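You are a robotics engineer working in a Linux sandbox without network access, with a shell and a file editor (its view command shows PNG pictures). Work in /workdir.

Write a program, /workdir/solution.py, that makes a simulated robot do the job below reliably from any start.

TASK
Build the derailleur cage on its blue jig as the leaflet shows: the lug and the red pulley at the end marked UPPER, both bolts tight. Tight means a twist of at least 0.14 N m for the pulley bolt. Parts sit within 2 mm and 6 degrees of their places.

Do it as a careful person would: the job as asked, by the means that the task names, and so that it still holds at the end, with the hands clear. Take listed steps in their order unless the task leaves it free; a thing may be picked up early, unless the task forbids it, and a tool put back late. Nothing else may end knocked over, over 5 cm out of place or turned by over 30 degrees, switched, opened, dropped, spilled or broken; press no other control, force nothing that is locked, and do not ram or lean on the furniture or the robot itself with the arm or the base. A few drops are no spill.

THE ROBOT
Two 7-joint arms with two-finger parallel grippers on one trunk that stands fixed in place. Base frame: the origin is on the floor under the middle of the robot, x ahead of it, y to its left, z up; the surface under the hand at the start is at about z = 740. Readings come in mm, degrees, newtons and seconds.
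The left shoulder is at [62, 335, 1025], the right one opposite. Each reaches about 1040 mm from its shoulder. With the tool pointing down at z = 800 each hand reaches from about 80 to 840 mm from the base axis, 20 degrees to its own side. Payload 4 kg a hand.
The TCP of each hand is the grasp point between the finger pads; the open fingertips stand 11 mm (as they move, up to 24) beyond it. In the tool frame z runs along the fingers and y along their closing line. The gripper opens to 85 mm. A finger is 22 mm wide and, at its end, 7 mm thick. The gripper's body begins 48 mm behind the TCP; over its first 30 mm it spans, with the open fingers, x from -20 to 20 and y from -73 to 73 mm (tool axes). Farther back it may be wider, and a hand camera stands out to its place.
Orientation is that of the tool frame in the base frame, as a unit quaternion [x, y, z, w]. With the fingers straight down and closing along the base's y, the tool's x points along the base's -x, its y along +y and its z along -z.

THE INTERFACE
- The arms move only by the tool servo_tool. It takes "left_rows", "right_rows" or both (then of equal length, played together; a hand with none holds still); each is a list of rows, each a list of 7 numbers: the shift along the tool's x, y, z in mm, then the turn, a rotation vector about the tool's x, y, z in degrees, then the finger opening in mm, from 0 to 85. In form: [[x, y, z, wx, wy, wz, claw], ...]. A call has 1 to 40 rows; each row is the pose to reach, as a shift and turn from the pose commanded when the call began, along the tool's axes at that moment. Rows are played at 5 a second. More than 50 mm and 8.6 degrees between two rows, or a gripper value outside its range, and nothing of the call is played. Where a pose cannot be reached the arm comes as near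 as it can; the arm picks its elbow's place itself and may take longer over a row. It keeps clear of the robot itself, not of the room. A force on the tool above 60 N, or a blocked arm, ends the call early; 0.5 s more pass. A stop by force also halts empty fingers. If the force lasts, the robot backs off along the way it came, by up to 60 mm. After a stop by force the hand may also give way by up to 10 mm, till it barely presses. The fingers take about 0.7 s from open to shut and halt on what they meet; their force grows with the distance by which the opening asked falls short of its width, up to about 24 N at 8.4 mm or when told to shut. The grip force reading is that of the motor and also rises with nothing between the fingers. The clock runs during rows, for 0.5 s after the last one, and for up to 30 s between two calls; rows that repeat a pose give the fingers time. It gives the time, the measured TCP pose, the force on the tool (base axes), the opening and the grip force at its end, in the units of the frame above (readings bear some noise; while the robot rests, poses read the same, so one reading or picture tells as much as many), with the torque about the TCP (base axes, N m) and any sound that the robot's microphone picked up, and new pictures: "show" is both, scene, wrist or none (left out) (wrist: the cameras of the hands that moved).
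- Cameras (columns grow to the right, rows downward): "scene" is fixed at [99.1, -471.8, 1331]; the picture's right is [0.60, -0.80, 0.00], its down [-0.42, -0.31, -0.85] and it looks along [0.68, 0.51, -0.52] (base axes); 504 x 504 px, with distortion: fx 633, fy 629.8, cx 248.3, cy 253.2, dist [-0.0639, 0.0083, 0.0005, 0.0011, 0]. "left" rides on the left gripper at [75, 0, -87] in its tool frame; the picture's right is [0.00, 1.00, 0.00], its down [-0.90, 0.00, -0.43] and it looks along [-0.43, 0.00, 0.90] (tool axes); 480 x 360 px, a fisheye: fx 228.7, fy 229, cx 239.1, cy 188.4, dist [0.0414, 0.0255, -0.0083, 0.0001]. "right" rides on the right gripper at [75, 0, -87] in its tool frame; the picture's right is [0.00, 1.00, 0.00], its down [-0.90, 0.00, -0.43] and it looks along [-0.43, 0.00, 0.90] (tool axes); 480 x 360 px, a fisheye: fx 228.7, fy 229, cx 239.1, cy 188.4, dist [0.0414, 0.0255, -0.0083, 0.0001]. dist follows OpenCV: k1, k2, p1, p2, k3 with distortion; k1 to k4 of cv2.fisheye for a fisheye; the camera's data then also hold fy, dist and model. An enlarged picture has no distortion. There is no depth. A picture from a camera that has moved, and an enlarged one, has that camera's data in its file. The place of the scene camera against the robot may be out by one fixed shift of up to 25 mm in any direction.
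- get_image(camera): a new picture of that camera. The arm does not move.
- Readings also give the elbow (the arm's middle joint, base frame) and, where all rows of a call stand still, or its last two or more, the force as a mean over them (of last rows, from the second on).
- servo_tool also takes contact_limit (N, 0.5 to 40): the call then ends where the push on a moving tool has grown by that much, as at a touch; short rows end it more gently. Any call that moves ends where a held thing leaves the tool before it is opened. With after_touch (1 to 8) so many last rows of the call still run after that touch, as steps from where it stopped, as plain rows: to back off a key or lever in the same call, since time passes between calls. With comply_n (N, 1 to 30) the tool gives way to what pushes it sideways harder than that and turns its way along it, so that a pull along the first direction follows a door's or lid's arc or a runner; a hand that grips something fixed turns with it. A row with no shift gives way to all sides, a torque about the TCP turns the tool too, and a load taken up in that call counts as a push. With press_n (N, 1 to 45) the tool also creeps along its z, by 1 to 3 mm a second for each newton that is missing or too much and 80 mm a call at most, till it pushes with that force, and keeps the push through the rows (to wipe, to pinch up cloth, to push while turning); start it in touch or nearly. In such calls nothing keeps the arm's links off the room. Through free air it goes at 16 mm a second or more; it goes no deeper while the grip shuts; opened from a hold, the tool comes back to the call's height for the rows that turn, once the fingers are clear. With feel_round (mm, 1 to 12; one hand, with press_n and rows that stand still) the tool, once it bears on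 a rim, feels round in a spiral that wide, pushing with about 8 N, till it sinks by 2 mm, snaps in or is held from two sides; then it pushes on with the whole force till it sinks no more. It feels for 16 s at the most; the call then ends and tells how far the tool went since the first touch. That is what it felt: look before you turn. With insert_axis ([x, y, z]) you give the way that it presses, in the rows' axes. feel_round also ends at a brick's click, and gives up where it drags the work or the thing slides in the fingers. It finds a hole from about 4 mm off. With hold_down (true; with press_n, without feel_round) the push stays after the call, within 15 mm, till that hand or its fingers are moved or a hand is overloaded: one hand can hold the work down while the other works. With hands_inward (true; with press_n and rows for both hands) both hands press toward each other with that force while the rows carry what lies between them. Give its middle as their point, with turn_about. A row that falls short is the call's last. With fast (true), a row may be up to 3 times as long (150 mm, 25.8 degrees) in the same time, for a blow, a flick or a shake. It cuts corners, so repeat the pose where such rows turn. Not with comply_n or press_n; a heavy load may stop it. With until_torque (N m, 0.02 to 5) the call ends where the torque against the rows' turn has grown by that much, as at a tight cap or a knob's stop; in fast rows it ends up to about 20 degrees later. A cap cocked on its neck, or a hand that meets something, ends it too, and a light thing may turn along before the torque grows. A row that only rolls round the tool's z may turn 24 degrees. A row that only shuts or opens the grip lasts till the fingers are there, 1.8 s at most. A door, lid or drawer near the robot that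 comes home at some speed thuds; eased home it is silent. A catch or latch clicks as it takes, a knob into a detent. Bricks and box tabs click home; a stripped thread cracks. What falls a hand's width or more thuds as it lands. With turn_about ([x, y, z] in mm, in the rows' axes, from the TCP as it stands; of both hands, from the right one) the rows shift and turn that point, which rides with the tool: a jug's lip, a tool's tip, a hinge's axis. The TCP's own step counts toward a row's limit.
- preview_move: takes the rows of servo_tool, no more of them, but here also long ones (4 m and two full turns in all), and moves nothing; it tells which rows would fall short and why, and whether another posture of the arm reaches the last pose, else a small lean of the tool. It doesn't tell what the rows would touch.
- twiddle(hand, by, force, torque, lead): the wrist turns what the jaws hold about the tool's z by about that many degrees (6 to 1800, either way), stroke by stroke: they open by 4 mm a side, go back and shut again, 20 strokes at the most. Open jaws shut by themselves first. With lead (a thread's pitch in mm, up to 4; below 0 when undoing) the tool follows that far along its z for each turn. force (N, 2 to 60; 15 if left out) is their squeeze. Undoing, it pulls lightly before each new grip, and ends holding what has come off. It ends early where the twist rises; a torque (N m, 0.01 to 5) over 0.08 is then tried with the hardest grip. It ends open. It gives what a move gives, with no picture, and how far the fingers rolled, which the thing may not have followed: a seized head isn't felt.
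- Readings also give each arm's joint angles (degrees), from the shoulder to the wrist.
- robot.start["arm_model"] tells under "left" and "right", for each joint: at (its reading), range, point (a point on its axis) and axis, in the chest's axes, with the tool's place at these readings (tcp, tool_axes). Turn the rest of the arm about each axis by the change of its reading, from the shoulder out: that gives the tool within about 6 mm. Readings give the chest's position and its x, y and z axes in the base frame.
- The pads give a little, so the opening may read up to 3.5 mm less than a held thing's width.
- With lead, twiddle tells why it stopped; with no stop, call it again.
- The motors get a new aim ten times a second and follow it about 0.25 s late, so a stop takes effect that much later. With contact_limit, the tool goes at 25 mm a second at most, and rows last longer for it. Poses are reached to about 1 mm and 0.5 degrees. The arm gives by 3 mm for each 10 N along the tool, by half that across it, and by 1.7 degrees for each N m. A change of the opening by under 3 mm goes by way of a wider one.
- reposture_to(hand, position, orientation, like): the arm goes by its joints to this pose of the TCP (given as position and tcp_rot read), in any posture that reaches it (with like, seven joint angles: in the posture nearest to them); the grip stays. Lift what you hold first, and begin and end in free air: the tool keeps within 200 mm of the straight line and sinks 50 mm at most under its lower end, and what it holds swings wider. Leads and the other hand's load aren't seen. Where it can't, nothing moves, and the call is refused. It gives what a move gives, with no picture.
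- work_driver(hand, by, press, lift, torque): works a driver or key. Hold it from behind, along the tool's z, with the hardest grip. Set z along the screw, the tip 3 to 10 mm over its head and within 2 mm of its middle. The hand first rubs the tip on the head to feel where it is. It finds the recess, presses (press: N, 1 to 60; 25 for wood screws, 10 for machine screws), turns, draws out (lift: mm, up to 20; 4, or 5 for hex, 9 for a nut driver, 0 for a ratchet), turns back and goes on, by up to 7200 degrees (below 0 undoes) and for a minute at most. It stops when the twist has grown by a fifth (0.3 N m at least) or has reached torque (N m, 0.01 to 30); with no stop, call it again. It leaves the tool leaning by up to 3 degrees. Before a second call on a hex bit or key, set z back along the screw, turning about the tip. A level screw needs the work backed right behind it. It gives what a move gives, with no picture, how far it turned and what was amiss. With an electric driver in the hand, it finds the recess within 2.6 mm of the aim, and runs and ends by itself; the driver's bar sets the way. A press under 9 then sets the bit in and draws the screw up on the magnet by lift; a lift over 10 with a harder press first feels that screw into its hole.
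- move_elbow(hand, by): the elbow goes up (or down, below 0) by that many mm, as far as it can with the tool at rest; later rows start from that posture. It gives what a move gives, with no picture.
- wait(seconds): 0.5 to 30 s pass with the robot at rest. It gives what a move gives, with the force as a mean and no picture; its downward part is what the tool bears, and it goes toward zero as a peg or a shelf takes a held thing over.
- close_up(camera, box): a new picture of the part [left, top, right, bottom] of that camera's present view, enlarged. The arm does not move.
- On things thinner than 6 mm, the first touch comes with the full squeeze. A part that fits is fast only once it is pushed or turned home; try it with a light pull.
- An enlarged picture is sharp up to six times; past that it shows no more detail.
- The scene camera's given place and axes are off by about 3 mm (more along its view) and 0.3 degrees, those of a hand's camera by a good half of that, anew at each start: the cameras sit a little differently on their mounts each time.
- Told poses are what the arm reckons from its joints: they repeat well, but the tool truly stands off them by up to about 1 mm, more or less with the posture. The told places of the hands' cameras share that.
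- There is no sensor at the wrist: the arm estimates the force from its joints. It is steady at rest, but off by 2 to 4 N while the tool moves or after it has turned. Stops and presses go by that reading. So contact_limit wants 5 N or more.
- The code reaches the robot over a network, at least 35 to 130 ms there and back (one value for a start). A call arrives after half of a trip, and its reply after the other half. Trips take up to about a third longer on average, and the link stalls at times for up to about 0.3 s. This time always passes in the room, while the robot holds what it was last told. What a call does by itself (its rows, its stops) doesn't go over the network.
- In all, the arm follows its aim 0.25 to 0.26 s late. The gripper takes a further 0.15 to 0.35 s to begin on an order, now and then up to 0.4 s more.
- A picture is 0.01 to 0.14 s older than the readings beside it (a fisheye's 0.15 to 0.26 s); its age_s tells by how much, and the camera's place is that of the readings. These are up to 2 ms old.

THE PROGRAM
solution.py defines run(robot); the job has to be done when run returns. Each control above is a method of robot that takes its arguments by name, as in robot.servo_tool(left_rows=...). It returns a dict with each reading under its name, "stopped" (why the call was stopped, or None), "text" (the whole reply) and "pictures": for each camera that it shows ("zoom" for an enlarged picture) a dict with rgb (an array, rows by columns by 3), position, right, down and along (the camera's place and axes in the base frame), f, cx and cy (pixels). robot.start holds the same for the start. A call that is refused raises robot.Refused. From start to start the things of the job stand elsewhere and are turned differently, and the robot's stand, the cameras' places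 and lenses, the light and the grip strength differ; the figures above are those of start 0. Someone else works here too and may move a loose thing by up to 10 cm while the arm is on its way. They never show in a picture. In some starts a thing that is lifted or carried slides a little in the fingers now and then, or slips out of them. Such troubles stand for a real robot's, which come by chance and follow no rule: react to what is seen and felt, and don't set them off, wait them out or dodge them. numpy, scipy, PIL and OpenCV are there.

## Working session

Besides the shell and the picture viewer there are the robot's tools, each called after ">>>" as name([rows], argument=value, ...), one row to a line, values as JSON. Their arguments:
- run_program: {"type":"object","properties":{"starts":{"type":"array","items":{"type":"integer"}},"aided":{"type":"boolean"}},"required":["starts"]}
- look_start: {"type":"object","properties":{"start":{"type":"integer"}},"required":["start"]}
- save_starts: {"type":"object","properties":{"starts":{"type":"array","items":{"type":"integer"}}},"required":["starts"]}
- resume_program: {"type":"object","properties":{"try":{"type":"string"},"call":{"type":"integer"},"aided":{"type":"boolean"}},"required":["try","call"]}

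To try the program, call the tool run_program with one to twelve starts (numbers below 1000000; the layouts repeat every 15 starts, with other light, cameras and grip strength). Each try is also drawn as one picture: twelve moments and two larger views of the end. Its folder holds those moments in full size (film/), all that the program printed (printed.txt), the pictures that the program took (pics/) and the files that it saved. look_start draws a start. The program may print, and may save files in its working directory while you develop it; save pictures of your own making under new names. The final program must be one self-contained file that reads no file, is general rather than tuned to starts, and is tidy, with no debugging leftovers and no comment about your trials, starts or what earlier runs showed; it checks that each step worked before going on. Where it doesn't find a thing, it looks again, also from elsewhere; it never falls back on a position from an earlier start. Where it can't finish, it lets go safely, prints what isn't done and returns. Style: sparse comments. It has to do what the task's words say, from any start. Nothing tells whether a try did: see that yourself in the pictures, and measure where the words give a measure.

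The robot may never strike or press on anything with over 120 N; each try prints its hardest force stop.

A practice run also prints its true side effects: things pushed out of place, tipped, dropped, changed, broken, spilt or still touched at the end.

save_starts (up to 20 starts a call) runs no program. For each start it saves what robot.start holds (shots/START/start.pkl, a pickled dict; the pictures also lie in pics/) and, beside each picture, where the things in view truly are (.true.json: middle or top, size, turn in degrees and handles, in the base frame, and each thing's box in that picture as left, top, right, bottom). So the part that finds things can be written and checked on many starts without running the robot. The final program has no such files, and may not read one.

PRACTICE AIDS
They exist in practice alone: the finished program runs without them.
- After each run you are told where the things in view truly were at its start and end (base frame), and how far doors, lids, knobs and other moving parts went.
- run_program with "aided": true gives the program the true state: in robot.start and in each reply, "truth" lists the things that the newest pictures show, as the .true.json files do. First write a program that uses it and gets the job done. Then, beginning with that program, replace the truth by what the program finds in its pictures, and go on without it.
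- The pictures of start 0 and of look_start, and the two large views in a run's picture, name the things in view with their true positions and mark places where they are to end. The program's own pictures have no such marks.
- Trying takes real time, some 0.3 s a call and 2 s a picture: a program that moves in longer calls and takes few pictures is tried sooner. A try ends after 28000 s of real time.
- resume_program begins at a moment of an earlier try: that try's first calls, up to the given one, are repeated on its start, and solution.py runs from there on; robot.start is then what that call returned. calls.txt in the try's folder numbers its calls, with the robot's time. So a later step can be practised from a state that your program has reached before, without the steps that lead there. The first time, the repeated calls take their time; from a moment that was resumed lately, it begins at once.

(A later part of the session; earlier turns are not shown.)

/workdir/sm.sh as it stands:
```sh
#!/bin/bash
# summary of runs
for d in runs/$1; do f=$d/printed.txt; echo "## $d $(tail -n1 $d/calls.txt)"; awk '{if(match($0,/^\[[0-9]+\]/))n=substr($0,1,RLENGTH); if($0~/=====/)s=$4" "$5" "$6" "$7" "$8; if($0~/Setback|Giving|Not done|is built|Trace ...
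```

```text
truly, at the end (base frame, mm): outer cage plate middle [691.0, 35.0, 781.0], turned -90.0 degrees; inner cage plate middle [749.0, 215.0, 761.0], turned -99.0 degrees; upper pulley middle [689.0, 76.0, 781.0], turned -66.0 degrees; pulley bush middle [689.0, 76.0, 781.0], turned -70.0 degrees; dust shield middle [689.0, 76.0, 778.0], turned -75.0 degrees; dust shield middle [689.0, 76.0, 785.0], turned -74.0 degrees; lower pulley middle [688.0, -15.0, 781.0], turned 26.0 degrees; pulley bush middle [688.0, -15.0, 781.0], turned -92.0 degrees; dust shield middle [688.0, -16.0, 778.0], turned -77.0 degrees; dust shield middle [626.0, -212.0, 761.0], turned -90.0 degrees; pulley bolt middle [809.0, -24.0, 747.0], turned -154.0 degrees; pulley bolt middle [851.0, -116.0, 747.0], turned 12.0 degrees; fifteen tooth sprocket middle [628.0, -472.0, 780.0], turned 90.0 degrees; nineteen tooth sprocket middle [628.0, -357.0, 788.0], turned 90.0 degrees; twenty-one tooth sprocket middle [683.0, -472.0, 793.0], turned 90.0 degrees; seventeen tooth sprocket middle [683.0, -357.0, 784.0], turned 90.0 degrees
                                                                                                                                                                                                                                                                                                                                                                                                                                                                                                                                                                                                                                                                                                                                                                                                                                                                                                                                                                                                                                                                                                                                                                                                                                                                                                                      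                                                                                                                                                                                                                                                                                                                                                                                                                                                                                                                                                                                                                                                                                                                                                                                                                                                                                                                                                                                                                                                                                                                                                                                                                                                                            .

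start 48: the program ran to its end; ended at 1044 s after 655 calls; force stops 0; side effects: none; picture: runs/044_start48/film.png
truly, at the start (base frame, mm): outer cage plate middle [651.0, 314.0, 767.0], turned -90.0 degrees; inner cage plate middle [730.0, 314.0, 761.0], turned -94.0 degrees; upper pulley middle [708.0, -15.0, 762.0], turned -90.0 degrees; pulley bush middle [660.0, -15.0, 762.0], turned -90.0 degrees; dust shield middle [626.0, 2.0, 761.0], turned -90.0 degrees; dust shield middle [626.0, -74.0, 761.0], turned -90.0 degrees; lower pulley middle [708.0, -93.0, 762.0], turned -90.0 degrees; pulley bush middle [660.0, -95.0, 762.0], turned -90.0 degrees; dust shield middle [626.0, -36.0, 761.0], turned -90.0 degrees; dust shield middle [626.0, -112.0, 761.0], turned -90.0 degrees; pulley bolt middle [840.0, 62.0, 747.0], turned -108.0 degrees; nineteen tooth sprocket middle [628.0, -256.0, 788.0], turned 90.0 degrees; hex driver middle [768.0, -103.0, 815.0], turned -90.0 degrees; seventeen tooth sprocket middle [683.0, -256.0, 784.0], turned 90.0 degrees; twenty-five tooth sprocket middle [737.0, -257.0, 801.0], turned 90.0 degrees; fifteen tooth sprocket middle [628.0, -372.0, 780.0], turned 90.0 degrees
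truly, at the end (base frame, mm): outer cage plate middle [691.0, 134.0, 781.0], turned -90.0 degrees; inner cage plate middle [688.0, 130.0, 787.0], turned 91.0 degrees; upper pulley middle [687.0, 176.0, 781.0], turned -15.0 degrees; pulley bush middle [687.0, 176.0, 781.0], turned -71.0 degrees; dust shield middle [687.0, 176.0, 778.0], turned -71.0 degrees; dust shield middle [687.0, 176.0, 785.0], turned -71.0 degrees; lower pulley middle [688.0, 84.0, 781.0], turned -69.0 degrees; pulley bush middle [688.0, 84.0, 781.0], turned -72.0 degrees; dust shield middle [688.0, 84.0, 778.0], turned -72.0 degrees; dust shield middle [688.0, 84.0, 785.0], turned -60.0 degrees; pulley bolt middle [688.0, 176.0, 787.0], turned -93.0 degrees; pulley bolt middle [688.0, 84.0, 787.0], turned 56.0 degrees; fifteen tooth sprocket middle [628.0, -372.0, 780.0], turned 90.0 degrees; nineteen tooth sprocket middle [628.0, -256.0, 788.0], turned 90.0 degrees; twenty-one tooth sprocket middle [683.0, -372.0, 793.0], turned 90.0 degrees; seventeen tooth sprocket middle [683.0, -256.0, 784.0], turned 90.0 degrees
                                                                                                                                                                                                                                                                                                                                                                                                                                                                                                                                                                                                                                                                                                                                                                                                                                                                                                                                                                                                                                                                                                                                                                                                                                                                                                                                      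                                                                                                                                                                                                                                                                                                                                                                                                                                                                                                                                                                                                                                                                                                                                                                                                                                                                                                                                                                                                                                                                                                                                                                                                                                                            .

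start 53: the program ran to its end; ended at 1076 s after 540 calls; force stops 0; side effects: none; picture: runs/044_start53/film.png
truly, at the start (base frame, mm): outer cage plate middle [651.0, 214.0, 767.0], turned -90.0 degrees; inner cage plate middle [743.0, 215.0, 761.0], turned -90.0 degrees; upper pulley middle [708.0, -115.0, 762.0], turned -90.0 degrees; pulley bush middle [659.0, -100.0, 750.0], turned -84.0 degrees; dust shield middle [626.0, -98.0, 761.0], turned -90.0 degrees; dust shield middle [626.0, -174.0, 761.0], turned -90.0 degrees; lower pulley middle [708.0, -193.0, 762.0], turned -90.0 degrees; pulley bush middle [660.0, -195.0, 762.0], turned -90.0 degrees; dust shield middle [643.0, -132.0, 749.0], turned -91.0 degrees; dust shield middle [626.0, -212.0, 761.0], turned -90.0 degrees; pulley bolt middle [775.0, -152.0, 755.0], turned 146.0 degrees; nineteen tooth sprocket middle [628.0, -356.0, 788.0], turned 90.0 degrees; seventeen tooth sprocket middle [683.0, -356.0, 784.0], turned 90.0 degrees; hex driver middle [768.0, -203.0, 815.0], turned -90.0 degrees; twenty-five tooth sprocket middle [737.0, -357.0, 801.0], turned 90.0 degrees; fifteen tooth sprocket middle [628.0, -472.0, 780.0], turned 90.0 degrees
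truly, at the end (base frame, mm): outer cage plate middle [691.0, 35.0, 781.0], turned -91.0 degrees; inner cage plate middle [688.0, 30.0, 787.0], turned -91.0 degrees; upper pulley middle [689.0, 76.0, 781.0], turned -66.0 degrees; lower pulley middle [687.0, -16.0, 781.0], turned 13.0 degrees; pulley bolt middle [689.0, 76.0, 787.0], turned 179.0 degrees; pulley bolt middle [687.0, -16.0, 787.0], turned 160.0 degrees; fifteen tooth sprocket middle [628.0, -472.0, 780.0], turned 90.0 degrees; nineteen tooth sprocket middle [628.0, -356.0, 788.0], turned 90.0 degrees; twenty-one tooth sprocket middle [683.0, -472.0, 793.0], turned 90.0 degrees; seventeen tooth sprocket middle [683.0, -356.0, 784.0], turned 90.0 degrees; twenty-three tooth sprocket middle [738.0, -472.0, 797.0], turned 90.0 degrees; twenty-five tooth sprocket middle [737.0, -357.0, 801.0], turned 90.0 degrees; thirteen tooth sprocket middle [606.0, -740.0, 765.0], turned -99.0 degrees
                                                                                                                                                                                                                                                                                                                                                                                                                                                                                                                                                                                                                                                                                                                                                                                                                                                                                                                                                                                                                                                                                                                                                                                                                                                                                                                                                                                                                                                                                        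                                                                                                                                                                                                                                                                                                                                                                                                                                                                                                                                                                                                                                                                                                                                                                                                                                                                                                                                                                                                                                                                                                          .

start 46: the program ran to its end; ended at 1692 s after 1163 calls; force stops 0; side effects: none; picture: runs/044_start46/film.png
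truly, at the start (base frame, mm): outer cage plate middle [551.0, 213.0, 767.0], turned -90.0 degrees; inner cage plate middle [619.0, 218.0, 756.0], turned -90.0 degrees; upper pulley middle [608.0, -115.0, 762.0], turned -90.0 degrees; pulley bush middle [560.0, -115.0, 762.0], turned -90.0 degrees; dust shield middle [526.0, -98.0, 761.0], turned -90.0 degrees; dust shield middle [526.0, -174.0, 761.0], turned -90.0 degrees; lower pulley middle [608.0, -193.0, 762.0], turned -90.0 degrees; pulley bush middle [560.0, -195.0, 762.0], turned -90.0 degrees; dust shield middle [526.0, -136.0, 761.0], turned -90.0 degrees; dust shield middle [527.0, -226.0, 755.0], turned -94.0 degrees; pulley bolt middle [745.0, -89.0, 747.0], turned -63.0 degrees; pulley bolt middle [764.0, -131.0, 747.0], turned 150.0 degrees; hex driver middle [668.0, -203.0, 815.0], turned -90.0 degrees; nineteen tooth sprocket middle [528.0, -357.0, 788.0], turned 90.0 degrees; seventeen tooth sprocket middle [583.0, -357.0, 784.0], turned 90.0 degrees; twenty-five tooth sprocket middle [637.0, -357.0, 801.0], turned 90.0 degrees
truly, at the end (base frame, mm): outer cage plate middle [591.0, 34.0, 781.0], turned -91.0 degrees; inner cage plate middle [588.0, 29.0, 787.0], turned -91.0 degrees; upper pulley middle [589.0, 75.0, 781.0], turned -67.0 degrees; lower pulley middle [587.0, -17.0, 781.0], turned 14.0 degrees; pulley bolt middle [589.0, 76.0, 787.0], turned -65.0 degrees; pulley bolt middle [587.0, -16.0, 787.0], turned 163.0 degrees; fifteen tooth sprocket middle [528.0, -472.0, 780.0], turned 90.0 degrees; nineteen tooth sprocket middle [528.0, -357.0, 788.0], turned 90.0 degrees; twenty-one tooth sprocket middle [583.0, -472.0, 793.0], turned 90.0 degrees; seventeen tooth sprocket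 middle [583.0, -357.0, 784.0], turned 90.0 degrees; twenty-three tooth sprocket middle [638.0, -472.0, 797.0], turned 90.0 degrees; twenty-five tooth sprocket middle [637.0, -357.0, 801.0], turned 90.0 degrees; thirteen tooth sprocket middle [506.0, -740.0, 765.0], turned -99.0 degrees; hex driver middle [669.0, -204.0, 816.0], turned -106.0 degrees; cassette spacer middle [578.0, -740.0, 765.0], turned -90.0 degrees; cassette spacer middle [506.0, -810.0, 765.0], turned -90.0 degrees
                                                                                                                                                                                                                                                                                                                                                                                                                                                                                                                                                                                                                                                                                                                                                                                                                                                                                                                                                                                                                                                                                                                                                                                                                                                                                                                                                                                                                                                                                                                                                                                                                                                                                                                                                                                                                                                                                                                                                                                     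                                                                                                                                                                                                                                                                                                                                                                                                                                                                                                                                                                                                             .

start 47: the program ran to its end; ended at 728 s after 765 calls; force stops 0; side effects: none; picture: runs/044_start47/film.png
truly, at the start (base frame, mm): outer cage plate middle [551.0, 163.0, 767.0], turned -90.0 degrees; inner cage plate middle [668.0, 163.0, 756.0], turned -90.0 degrees; upper pulley middle [608.0, -165.0, 762.0], turned -90.0 degrees; pulley bush middle [562.0, -177.0, 750.0], turned -92.0 degrees; dust shield middle [526.0, -148.0, 761.0], turned -90.0 degrees; dust shield middle [526.0, -224.0, 761.0], turned -90.0 degrees; lower pulley middle [608.0, -243.0, 762.0], turned -90.0 degrees; pulley bush middle [560.0, -245.0, 762.0], turned -90.0 degrees; dust shield middle [526.0, -186.0, 761.0], turned -90.0 degrees; dust shield middle [526.0, -262.0, 761.0], turned -90.0 degrees; pulley bolt middle [718.0, -55.0, 747.0], turned -84.0 degrees; pulley bolt middle [762.0, -202.0, 747.0], turned 124.0 degrees; nineteen tooth sprocket middle [528.0, -407.0, 788.0], turned 90.0 degrees; hex driver middle [668.0, -253.0, 815.0], turned -90.0 degrees; seventeen tooth sprocket middle [583.0, -407.0, 784.0], turned 90.0 degrees; twenty-five tooth sprocket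 middle [637.0, -407.0, 801.0], turned 90.0 degrees
truly, at the end (base frame, mm): outer cage plate middle [591.0, -15.0, 781.0], turned -91.0 degrees; inner cage plate middle [668.0, 163.0, 756.0], turned -90.0 degrees; upper pulley middle [588.0, 27.0, 781.0], turned -78.0 degrees; pulley bush middle [587.0, -66.0, 781.0], turned 0.0 degrees; dust shield middle [589.0, 26.0, 785.0], turned -78.0 degrees; dust shield middle [587.0, -66.0, 778.0], turned -73.0 degrees; lower pulley middle [587.0, -66.0, 781.0], turned 26.0 degrees; pulley bush middle [588.0, 26.0, 781.0], turned -89.0 degrees; dust shield middle [564.0, -1.0, 749.0], turned -39.0 degrees; dust shield middle [588.0, 26.0, 778.0], turned -72.0 degrees; pulley bolt middle [718.0, -55.0, 747.0], turned -84.0 degrees; pulley bolt middle [762.0, -202.0, 747.0], turned 124.0 degrees; fifteen tooth sprocket middle [528.0, -522.0, 780.0], turned 90.0 degrees; nineteen tooth sprocket middle [528.0, -407.0, 788.0], turned 90.0 degrees; twenty-one tooth sprocket middle [583.0, -522.0, 793.0], turned 90.0 degrees; seventeen tooth sprocket middle [583.0, -407.0, 784.0], turned 90.0 degrees
                                                                                                                                                                                                                                                                                                                                                                                                                                                                                                                                                                                                                                                                                                                                                                                                                                                                                                                                                                                                                                                                                                                                                                                                                                                                                  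                                                                                                                                                                                                                                                                                                                                                                                                                                                                                                                                                                                                                                                                                                                                                                                                                                                                                                                                                                                                                                                                                                                                                                                                                                                                                                                .

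start 57: the program ran to its end; ended at 917 s after 506 calls; force stops 0; side effects: none; picture: runs/044_start57/film.png
truly, at the start (base frame, mm): outer cage plate middle [651.0, 213.0, 767.0], turned -90.0 degrees; inner cage plate middle [749.0, 215.0, 761.0], turned -99.0 degrees; upper pulley middle [708.0, -115.0, 762.0], turned -90.0 degrees; pulley bush middle [660.0, -115.0, 762.0], turned -90.0 degrees; dust shield middle [626.0, -98.0, 761.0], turned -90.0 degrees; dust shield middle [626.0, -174.0, 761.0], turned -90.0 degrees; lower pulley middle [708.0, -193.0, 762.0], turned -90.0 degrees; pulley bush middle [660.0, -195.0, 762.0], turned -90.0 degrees; dust shield middle [626.0, -136.0, 761.0], turned -90.0 degrees; dust shield middle [626.0, -212.0, 761.0], turned -90.0 degrees; pulley bolt middle [809.0, -24.0, 747.0], turned -154.0 degrees; pulley bolt middle [851.0, -116.0, 747.0], turned 12.0 degrees; nineteen tooth sprocket middle [628.0, -357.0, 788.0], turned 90.0 degrees; seventeen tooth sprocket middle [683.0, -357.0, 784.0], turned 90.0 degrees; fifteen tooth sprocket middle [628.0, -472.0, 780.0], turned 90.0 degrees; twenty-five tooth sprocket middle [737.0, -357.0, 801.0], turned 90.0 degrees
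truly, at the end (base frame, mm): outer cage plate middle [691.0, 34.0, 781.0], turned -91.0 degrees; inner cage plate middle [688.0, 29.0, 787.0], turned -91.0 degrees; upper pulley middle [689.0, 75.0, 781.0], turned -67.0 degrees; lower pulley middle [687.0, -17.0, 781.0], turned 27.0 degrees; pulley bolt middle [689.0, 76.0, 787.0], turned -142.0 degrees; pulley bolt middle [687.0, -16.0, 787.0], turned 41.0 degrees; fifteen tooth sprocket middle [628.0, -472.0, 780.0], turned 90.0 degrees; nineteen tooth sprocket middle [628.0, -357.0, 788.0], turned 90.0 degrees; twenty-one tooth sprocket middle [683.0, -472.0, 793.0], turned 90.0 degrees; seventeen tooth sprocket middle [683.0, -357.0, 784.0], turned 90.0 degrees; twenty-three tooth sprocket middle [738.0, -472.0, 797.0], turned 90.0 degrees; twenty-five tooth sprocket middle [737.0, -357.0, 801.0], turned 90.0 degrees; thirteen tooth sprocket middle [606.0, -740.0, 765.0], turned -99.0 degrees
                                                                                                                                                                                                                                                                                                                                                                                                                                                                                                                                                                                                                                                                                                                                                                                                                                                                                                                                                                                                                                                                                                                                                                                                                                                                                                                                                                                                                                                                                        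                                                                                                                                                                                                                                                                                                                                                                                                                                                                                                                                                                                                                                                                                                                                                                                                                                                                                                                                                                                                                                                                                                          .

start 55: the program ran to its end; ended at 1204 s after 737 calls; force stops 0; side effects: none; picture: runs/044_start55/film.png
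truly, at the start (base frame, mm): outer cage plate middle [601.0, 313.0, 767.0], turned -90.0 degrees; inner cage plate middle [698.0, 314.0, 761.0], turned -87.0 degrees; upper pulley middle [658.0, -15.0, 762.0], turned -90.0 degrees; pulley bush middle [610.0, -15.0, 762.0], turned -90.0 degrees; dust shield middle [576.0, 2.0, 761.0], turned -90.0 degrees; dust shield middle [576.0, -74.0, 761.0], turned -90.0 degrees; lower pulley middle [658.0, -93.0, 762.0], turned -90.0 degrees; pulley bush middle [610.0, -95.0, 762.0], turned -90.0 degrees; dust shield middle [576.0, -36.0, 761.0], turned -90.0 degrees; dust shield middle [576.0, -112.0, 761.0], turned -89.0 degrees; pulley bolt middle [740.0, 66.0, 747.0], turned -81.0 degrees; nineteen tooth sprocket middle [578.0, -257.0, 788.0], turned 90.0 degrees; seventeen tooth sprocket middle [633.0, -257.0, 784.0], turned 90.0 degrees; hex driver middle [718.0, -103.0, 815.0], turned -90.0 degrees; twenty-five tooth sprocket middle [687.0, -257.0, 801.0], turned 90.0 degrees; fifteen tooth sprocket middle [578.0, -372.0, 780.0], turned 90.0 degrees
truly, at the end (base frame, mm): outer cage plate middle [641.0, 134.0, 781.0], turned -91.0 degrees; inner cage plate middle [638.0, 130.0, 787.0], turned -91.0 degrees; upper pulley middle [639.0, 176.0, 781.0], turned -19.0 degrees; lower pulley middle [638.0, 83.0, 781.0], turned -71.0 degrees; pulley bolt middle [639.0, 176.0, 787.0], turned -67.0 degrees; pulley bolt middle [637.0, 84.0, 787.0], turned -42.0 degrees; fifteen tooth sprocket middle [578.0, -372.0, 780.0], turned 90.0 degrees; nineteen tooth sprocket middle [578.0, -257.0, 788.0], turned 90.0 degrees; twenty-one tooth sprocket middle [633.0, -372.0, 793.0], turned 90.0 degrees; seventeen tooth sprocket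 middle [633.0, -257.0, 784.0], turned 90.0 degrees; twenty-three tooth sprocket middle [688.0, -372.0, 797.0], turned 90.0 degrees; twenty-five tooth sprocket middle [687.0, -257.0, 801.0], turned 90.0 degrees; thirteen tooth sprocket middle [556.0, -640.0, 765.0], turned -99.0 degrees; hex driver middle [717.0, -102.0, 816.0], turned -105.0 degrees; cassette spacer middle [628.0, -640.0, 765.0], turned -90.0 degrees
                                                                                                                                                                                                                                                                                                                                                                                                                                                                                                                                                                                                                                                                                                                                                                                                                                                                                                                                                                                                                                                                                                                                                                                                                                                                                                                                                                                                                                                                                                                                                                                                                                                                                                                                                                                                                                                                                                                                                                                                                                                          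                                                                                                                                                                                                                                                                                                                                                                                                                                                                                                                                        .

start 52: the program ran to its end; ended at 1517 s after 1061 calls; force stops 0; side effects: none; picture: runs/044_start52/film.png
truly, at the start (base frame, mm): outer cage plate middle [601.0, 214.0, 767.0], turned -90.0 degrees; inner cage plate middle [693.0, 215.0, 761.0], turned -90.0 degrees; upper pulley middle [658.0, -115.0, 762.0], turned -90.0 degrees; pulley bush middle [711.0, -111.0, 750.0], turned -90.0 degrees; dust shield middle [576.0, -98.0, 761.0], turned -90.0 degrees; dust shield middle [576.0, -174.0, 761.0], turned -90.0 degrees; lower pulley middle [658.0, -193.0, 762.0], turned -90.0 degrees; pulley bush middle [610.0, -195.0, 762.0], turned -90.0 degrees; dust shield middle [576.0, -136.0, 761.0], turned -90.0 degrees; dust shield middle [576.0, -212.0, 761.0], turned -90.0 degrees; pulley bolt middle [678.0, -60.0, 747.0], turned 88.0 degrees; pulley bolt middle [806.0, -116.0, 747.0], turned 100.0 degrees; nineteen tooth sprocket middle [578.0, -356.0, 788.0], turned 90.0 degrees; hex driver middle [718.0, -203.0, 815.0], turned -90.0 degrees; seventeen tooth sprocket middle [633.0, -356.0, 784.0], turned 90.0 degrees; twenty-five tooth sprocket middle [687.0, -357.0, 801.0], turned 90.0 degrees
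truly, at the end (base frame, mm): outer cage plate middle [641.0, 34.0, 781.0], turned -91.0 degrees; inner cage plate middle [638.0, 30.0, 787.0], turned -90.0 degrees; upper pulley middle [639.0, 76.0, 781.0], turned -147.0 degrees; pulley bush middle [719.0, -112.0, 750.0], turned -84.0 degrees; lower pulley middle [637.0, -16.0, 781.0], turned -70.0 degrees; pulley bolt middle [638.0, 76.0, 787.0], turned 104.0 degrees; pulley bolt middle [637.0, -16.0, 787.0], turned 115.0 degrees; fifteen tooth sprocket middle [578.0, -472.0, 780.0], turned 90.0 degrees; nineteen tooth sprocket middle [578.0, -356.0, 788.0], turned 90.0 degrees; twenty-one tooth sprocket middle [633.0, -472.0, 793.0], turned 90.0 degrees; seventeen tooth sprocket middle [633.0, -356.0, 784.0], turned 90.0 degrees; twenty-three tooth sprocket middle [688.0, -472.0, 797.0], turned 90.0 degrees; twenty-five tooth sprocket middle [687.0, -357.0, 801.0], turned 90.0 degrees; thirteen tooth sprocket middle [556.0, -740.0, 765.0], turned -99.0 degrees; hex driver middle [718.0, -202.0, 815.0], turned -112.0 degrees; cassette spacer middle [628.0, -740.0, 765.0], turned -90.0 degrees
                                                                                                                                                                                                                                                                                                                                                                                                                                                                                                                                                                                                                                                                                                                                                                                                                                                                                                                                                                                                                                                                                                                                                                                                                                                                               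                                                                                                                                                                                                                                                                                                                                                                                                                                                                                                                                                                                                                                                                                                                                                                                                                                                                                                                                                                                                                                                                                                                                                                                                                                                                                                                   .
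```

```bash
cd /workdir; H=12 W=120 ./sm.sh '044_*'
```

```text
## runs/044_start31 422 726.6 s servo_tool
[176] [176] servo_tool stopped in row 9 (right hand): the held thing left the tool; the commanded pose is now the measur
[176] Setback: the purple pulley is no longer in the fingers.
[296] [296] servo_tool stopped in row 10 (left hand): the held thing left the tool; the commanded pose is now the measur
[296] Setback: the left hand did not get where it was sent.
[296] Setback: the inner plate is no longer in the fingers.
[320] [320] servo_tool left hand out of reach, approached as far as the arm can: row 9 (row 9: joint 1, 4 at its end (1 
[321] [321] servo_tool left hand out of reach, approached as far as the arm can: row 1 (row 1: joint 1, 4 at its end (1 
[321] Setback: the left hand did not get where it was sent.
[334] Setback: the inner plate is not where it was seen.
[343] Setback: the dust shield at UPPER has come off.
[352] Setback: the red pulley at UPPER has come off.
[421] Giving up: no red pulley was found.
## runs/044_start32 752 1168.4 s servo_tool
[255] [255] servo_tool left hand out of reach, approached as far as the arm can: row 2 (row 2: joint 6 at its end (1 is 
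[436] A bolt is tight, at about 0.32 N m.
[727] A bolt is tight, at about 0.27 N m.
[751] The cage is built and both bolts are tight.
## runs/044_start42 1827 1145.0 s servo_tool
4 [566] Setback: the dust shield is not where it was seen.
[1826] Giving up: no dust shield was found.
[1826] Not done: fitting the dust shield at LOWER; fitting the inner plate; fitting the bolt at UPPER; screwing in the b
## runs/044_start46 1163 1691.5 s servo_tool
[199] [199] servo_tool stopped in row 5 (right hand): the held thing left the tool; the commanded pose is now the measur
[199] Setback: the dust shield is no longer in the fingers.
[224] [224] servo_tool stopped in row 1 (right hand): the held thing left the tool; the commanded pose is now the measur
[224] Setback: the fingers missed the dust shield.
[242] [242] servo_tool stopped in row 7 (right hand): the held thing left the tool; the commanded pose is now the measur
[242] Setback: the dust shield is no longer in the fingers.
[294] [294] servo_tool stopped in row 4 (left hand): the held thing left the tool; the commanded pose is now the measure
[294] Setback: the left hand did not get where it was sent.
[294] Setback: the dust shield is no longer in the fingers.
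[366] [366] servo_tool stopped in row 5 (left hand): the held thing left the tool; the commanded pose is now the measure
[366] Setback: the fingers missed the dust shield.
[527] [527] servo_tool stopped in row 15 (right hand): the held thing left the tool; the commanded pose is now the measu
## runs/044_start47 765 727.9 s servo_tool
[74] [74] servo_tool stopped in row 7 (right hand): the held thing left the tool; the commanded pose is now the measured
[74] Setback: the dust shield is no longer in the fingers.
[160] Setback: the fingers missed the bush.
[166] Setback: the bush is not where it was seen.
[307] Setback: the dust shield lay where the fingers could not take it.
[409] Setback: the fingers missed the dust shield.
[741] Giving up: no dust shield was found.
[741] Not done: fitting the dust shield at LOWER; fitting the inner plate; fitting the bolt at UPPER; screwing in the bo
## runs/044_start48 655 1044.0 s servo_tool
[568] A bolt is tight, at about 0.40 N m.
[637] A bolt is tight, at about 0.32 N m.
[654] The cage is built and both bolts are tight.
## runs/044_start52 1061 1517.2 s servo_tool
[696] Setback: the bolt is not where it was seen.
[727] Setback: the fingers missed the bolt.
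[733] Setback: the bolt lay where the fingers could not take it.
2 [764] Setback: the fingers missed the bolt.
[779] Setback: the bolt lay where the fingers could not take it.
[987] A bolt is tight, at about 0.68 N m.
[1036] A bolt is tight, at about 0.59 N m.
[1060] The cage is built and both bolts are tight.
## runs/044_start53 540 1076.0 s servo_tool
[223] Setback: the fingers missed the dust shield.
[234] [234] servo_tool stopped in row 3 (right hand): the held thing left the tool; the commanded pose is now the measur
[234] Setback: the fingers missed the dust shield.
[457] A bolt is tight, at about 0.42 N m.
[522] A bolt is tight, at about 0.27 N m.
[539] The cage is built and both bolts are tight.
## runs/044_start55 737 1203.8 s servo_tool
[377] Setback: the dust shield at UPPER did not reach its seat.
[675] A bolt is tight, at about 0.33 N m.
[719] A bolt is tight, at about 0.56 N m.
[736] The cage is built and both bolts are tight.
## runs/044_start57 506 917.2 s servo_tool
[312] [312] servo_tool stopped in row 13 (left hand): the held thing left the tool; the commanded pose is now the measur
[312] Setback: the fingers met something while turning the bolt.
[413] A bolt is tight, at about 0.58 N m.
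[462] A bolt is tight, at about 0.57 N m.
[505] The cage is built and both bolts are tight.
```

```bash
cd /workdir && ls && ls runs 2>/dev/null | tail -20; cat mk.sh sm.sh lg.sh pl.sh; wc -l src/*.py
```

```text
__pycache__
dev
lg.sh
mk.sh
mont.py
pics
pl.sh
runs
shots
sm.sh
solution.py
src
src_039
start0
043_start34
043_start35
043_start36
043_start37
043_start38
043_start39
043_start40
043_start41
043_start43
043_start44
044_start31
044_start32
044_start42
044_start46
044_start47
044_start48
044_start52
044_start53
044_start55
044_start57
#!/bin/bash
cat src/[a-y]_*.py src/z_debug.py "$@" > solution.py; python3 -m py_compile solution.py
#!/bin/bash
# summary of runs
for d in runs/$1; do f=$d/printed.txt; echo "## $d $(tail -n1 $d/calls.txt)"; awk '{if(match($0,/^\[[0-9]+\]/))n=substr($0,1,RLENGTH); if($0~/=====/)s=$4" "$5" "$6" "$7" "$8; if($0~/Setback|Giving|Not done|is built|Traceback|Error|is tight|crack|thud|sound|heard|left the|leaves|out of reach|blocked/)print n, $0}' $f | sed 's/  */ /g' | cut -c1-${W:-130} | uniq -f1 -c | sed 's/^ *1 //; s/^ *//' | head -${H:-14}; done
#!/bin/bash
# lg.sh RUNGLOB PATTERN [FROM] [TO]
for f in runs/$1/printed.txt; do echo "## $f"; awk -v a=${3:-0} -v b=${4:-99999} '{if(match($0,/^\[[0-9]+\]/))n=substr($0,2,RLENGTH-2)+0; if(n>=a&&n<=b)print}' $f | grep -E "$2" | sed 's/  */ /g; s/\.0,/,/g; s/\[ /[/g; s/servo_tool //; s/[,\x27]//g' | cut -c1-${W:-130}; done
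#!/bin/bash
# pl.sh RUN from to
W=${W:-140} ./lg.sh "$1" 'plan|pre|grip|Setb|hand|lower|seated' $2 $3 | awk '{if($2=="plan"){p=$0; next} if($3=="pre"){q=$0; next} if(p!=""&&$2=="gripped"){print q; print p}; print}' | sed 's/; the commanded.*//'
   100 src/a_geom.py
   282 src/b_view.py
   179 src/c_arm.py
   241 src/d_parts.py
   146 src/e_bench.py
   144 src/f_find.py
   253 src/g_plan.py
   127 src/h_cell.py
   332 src/i_fit.py
   259 src/k_bolts.py
    71 src/l_main.py
    50 src/z_debug.py
  2184 total
```

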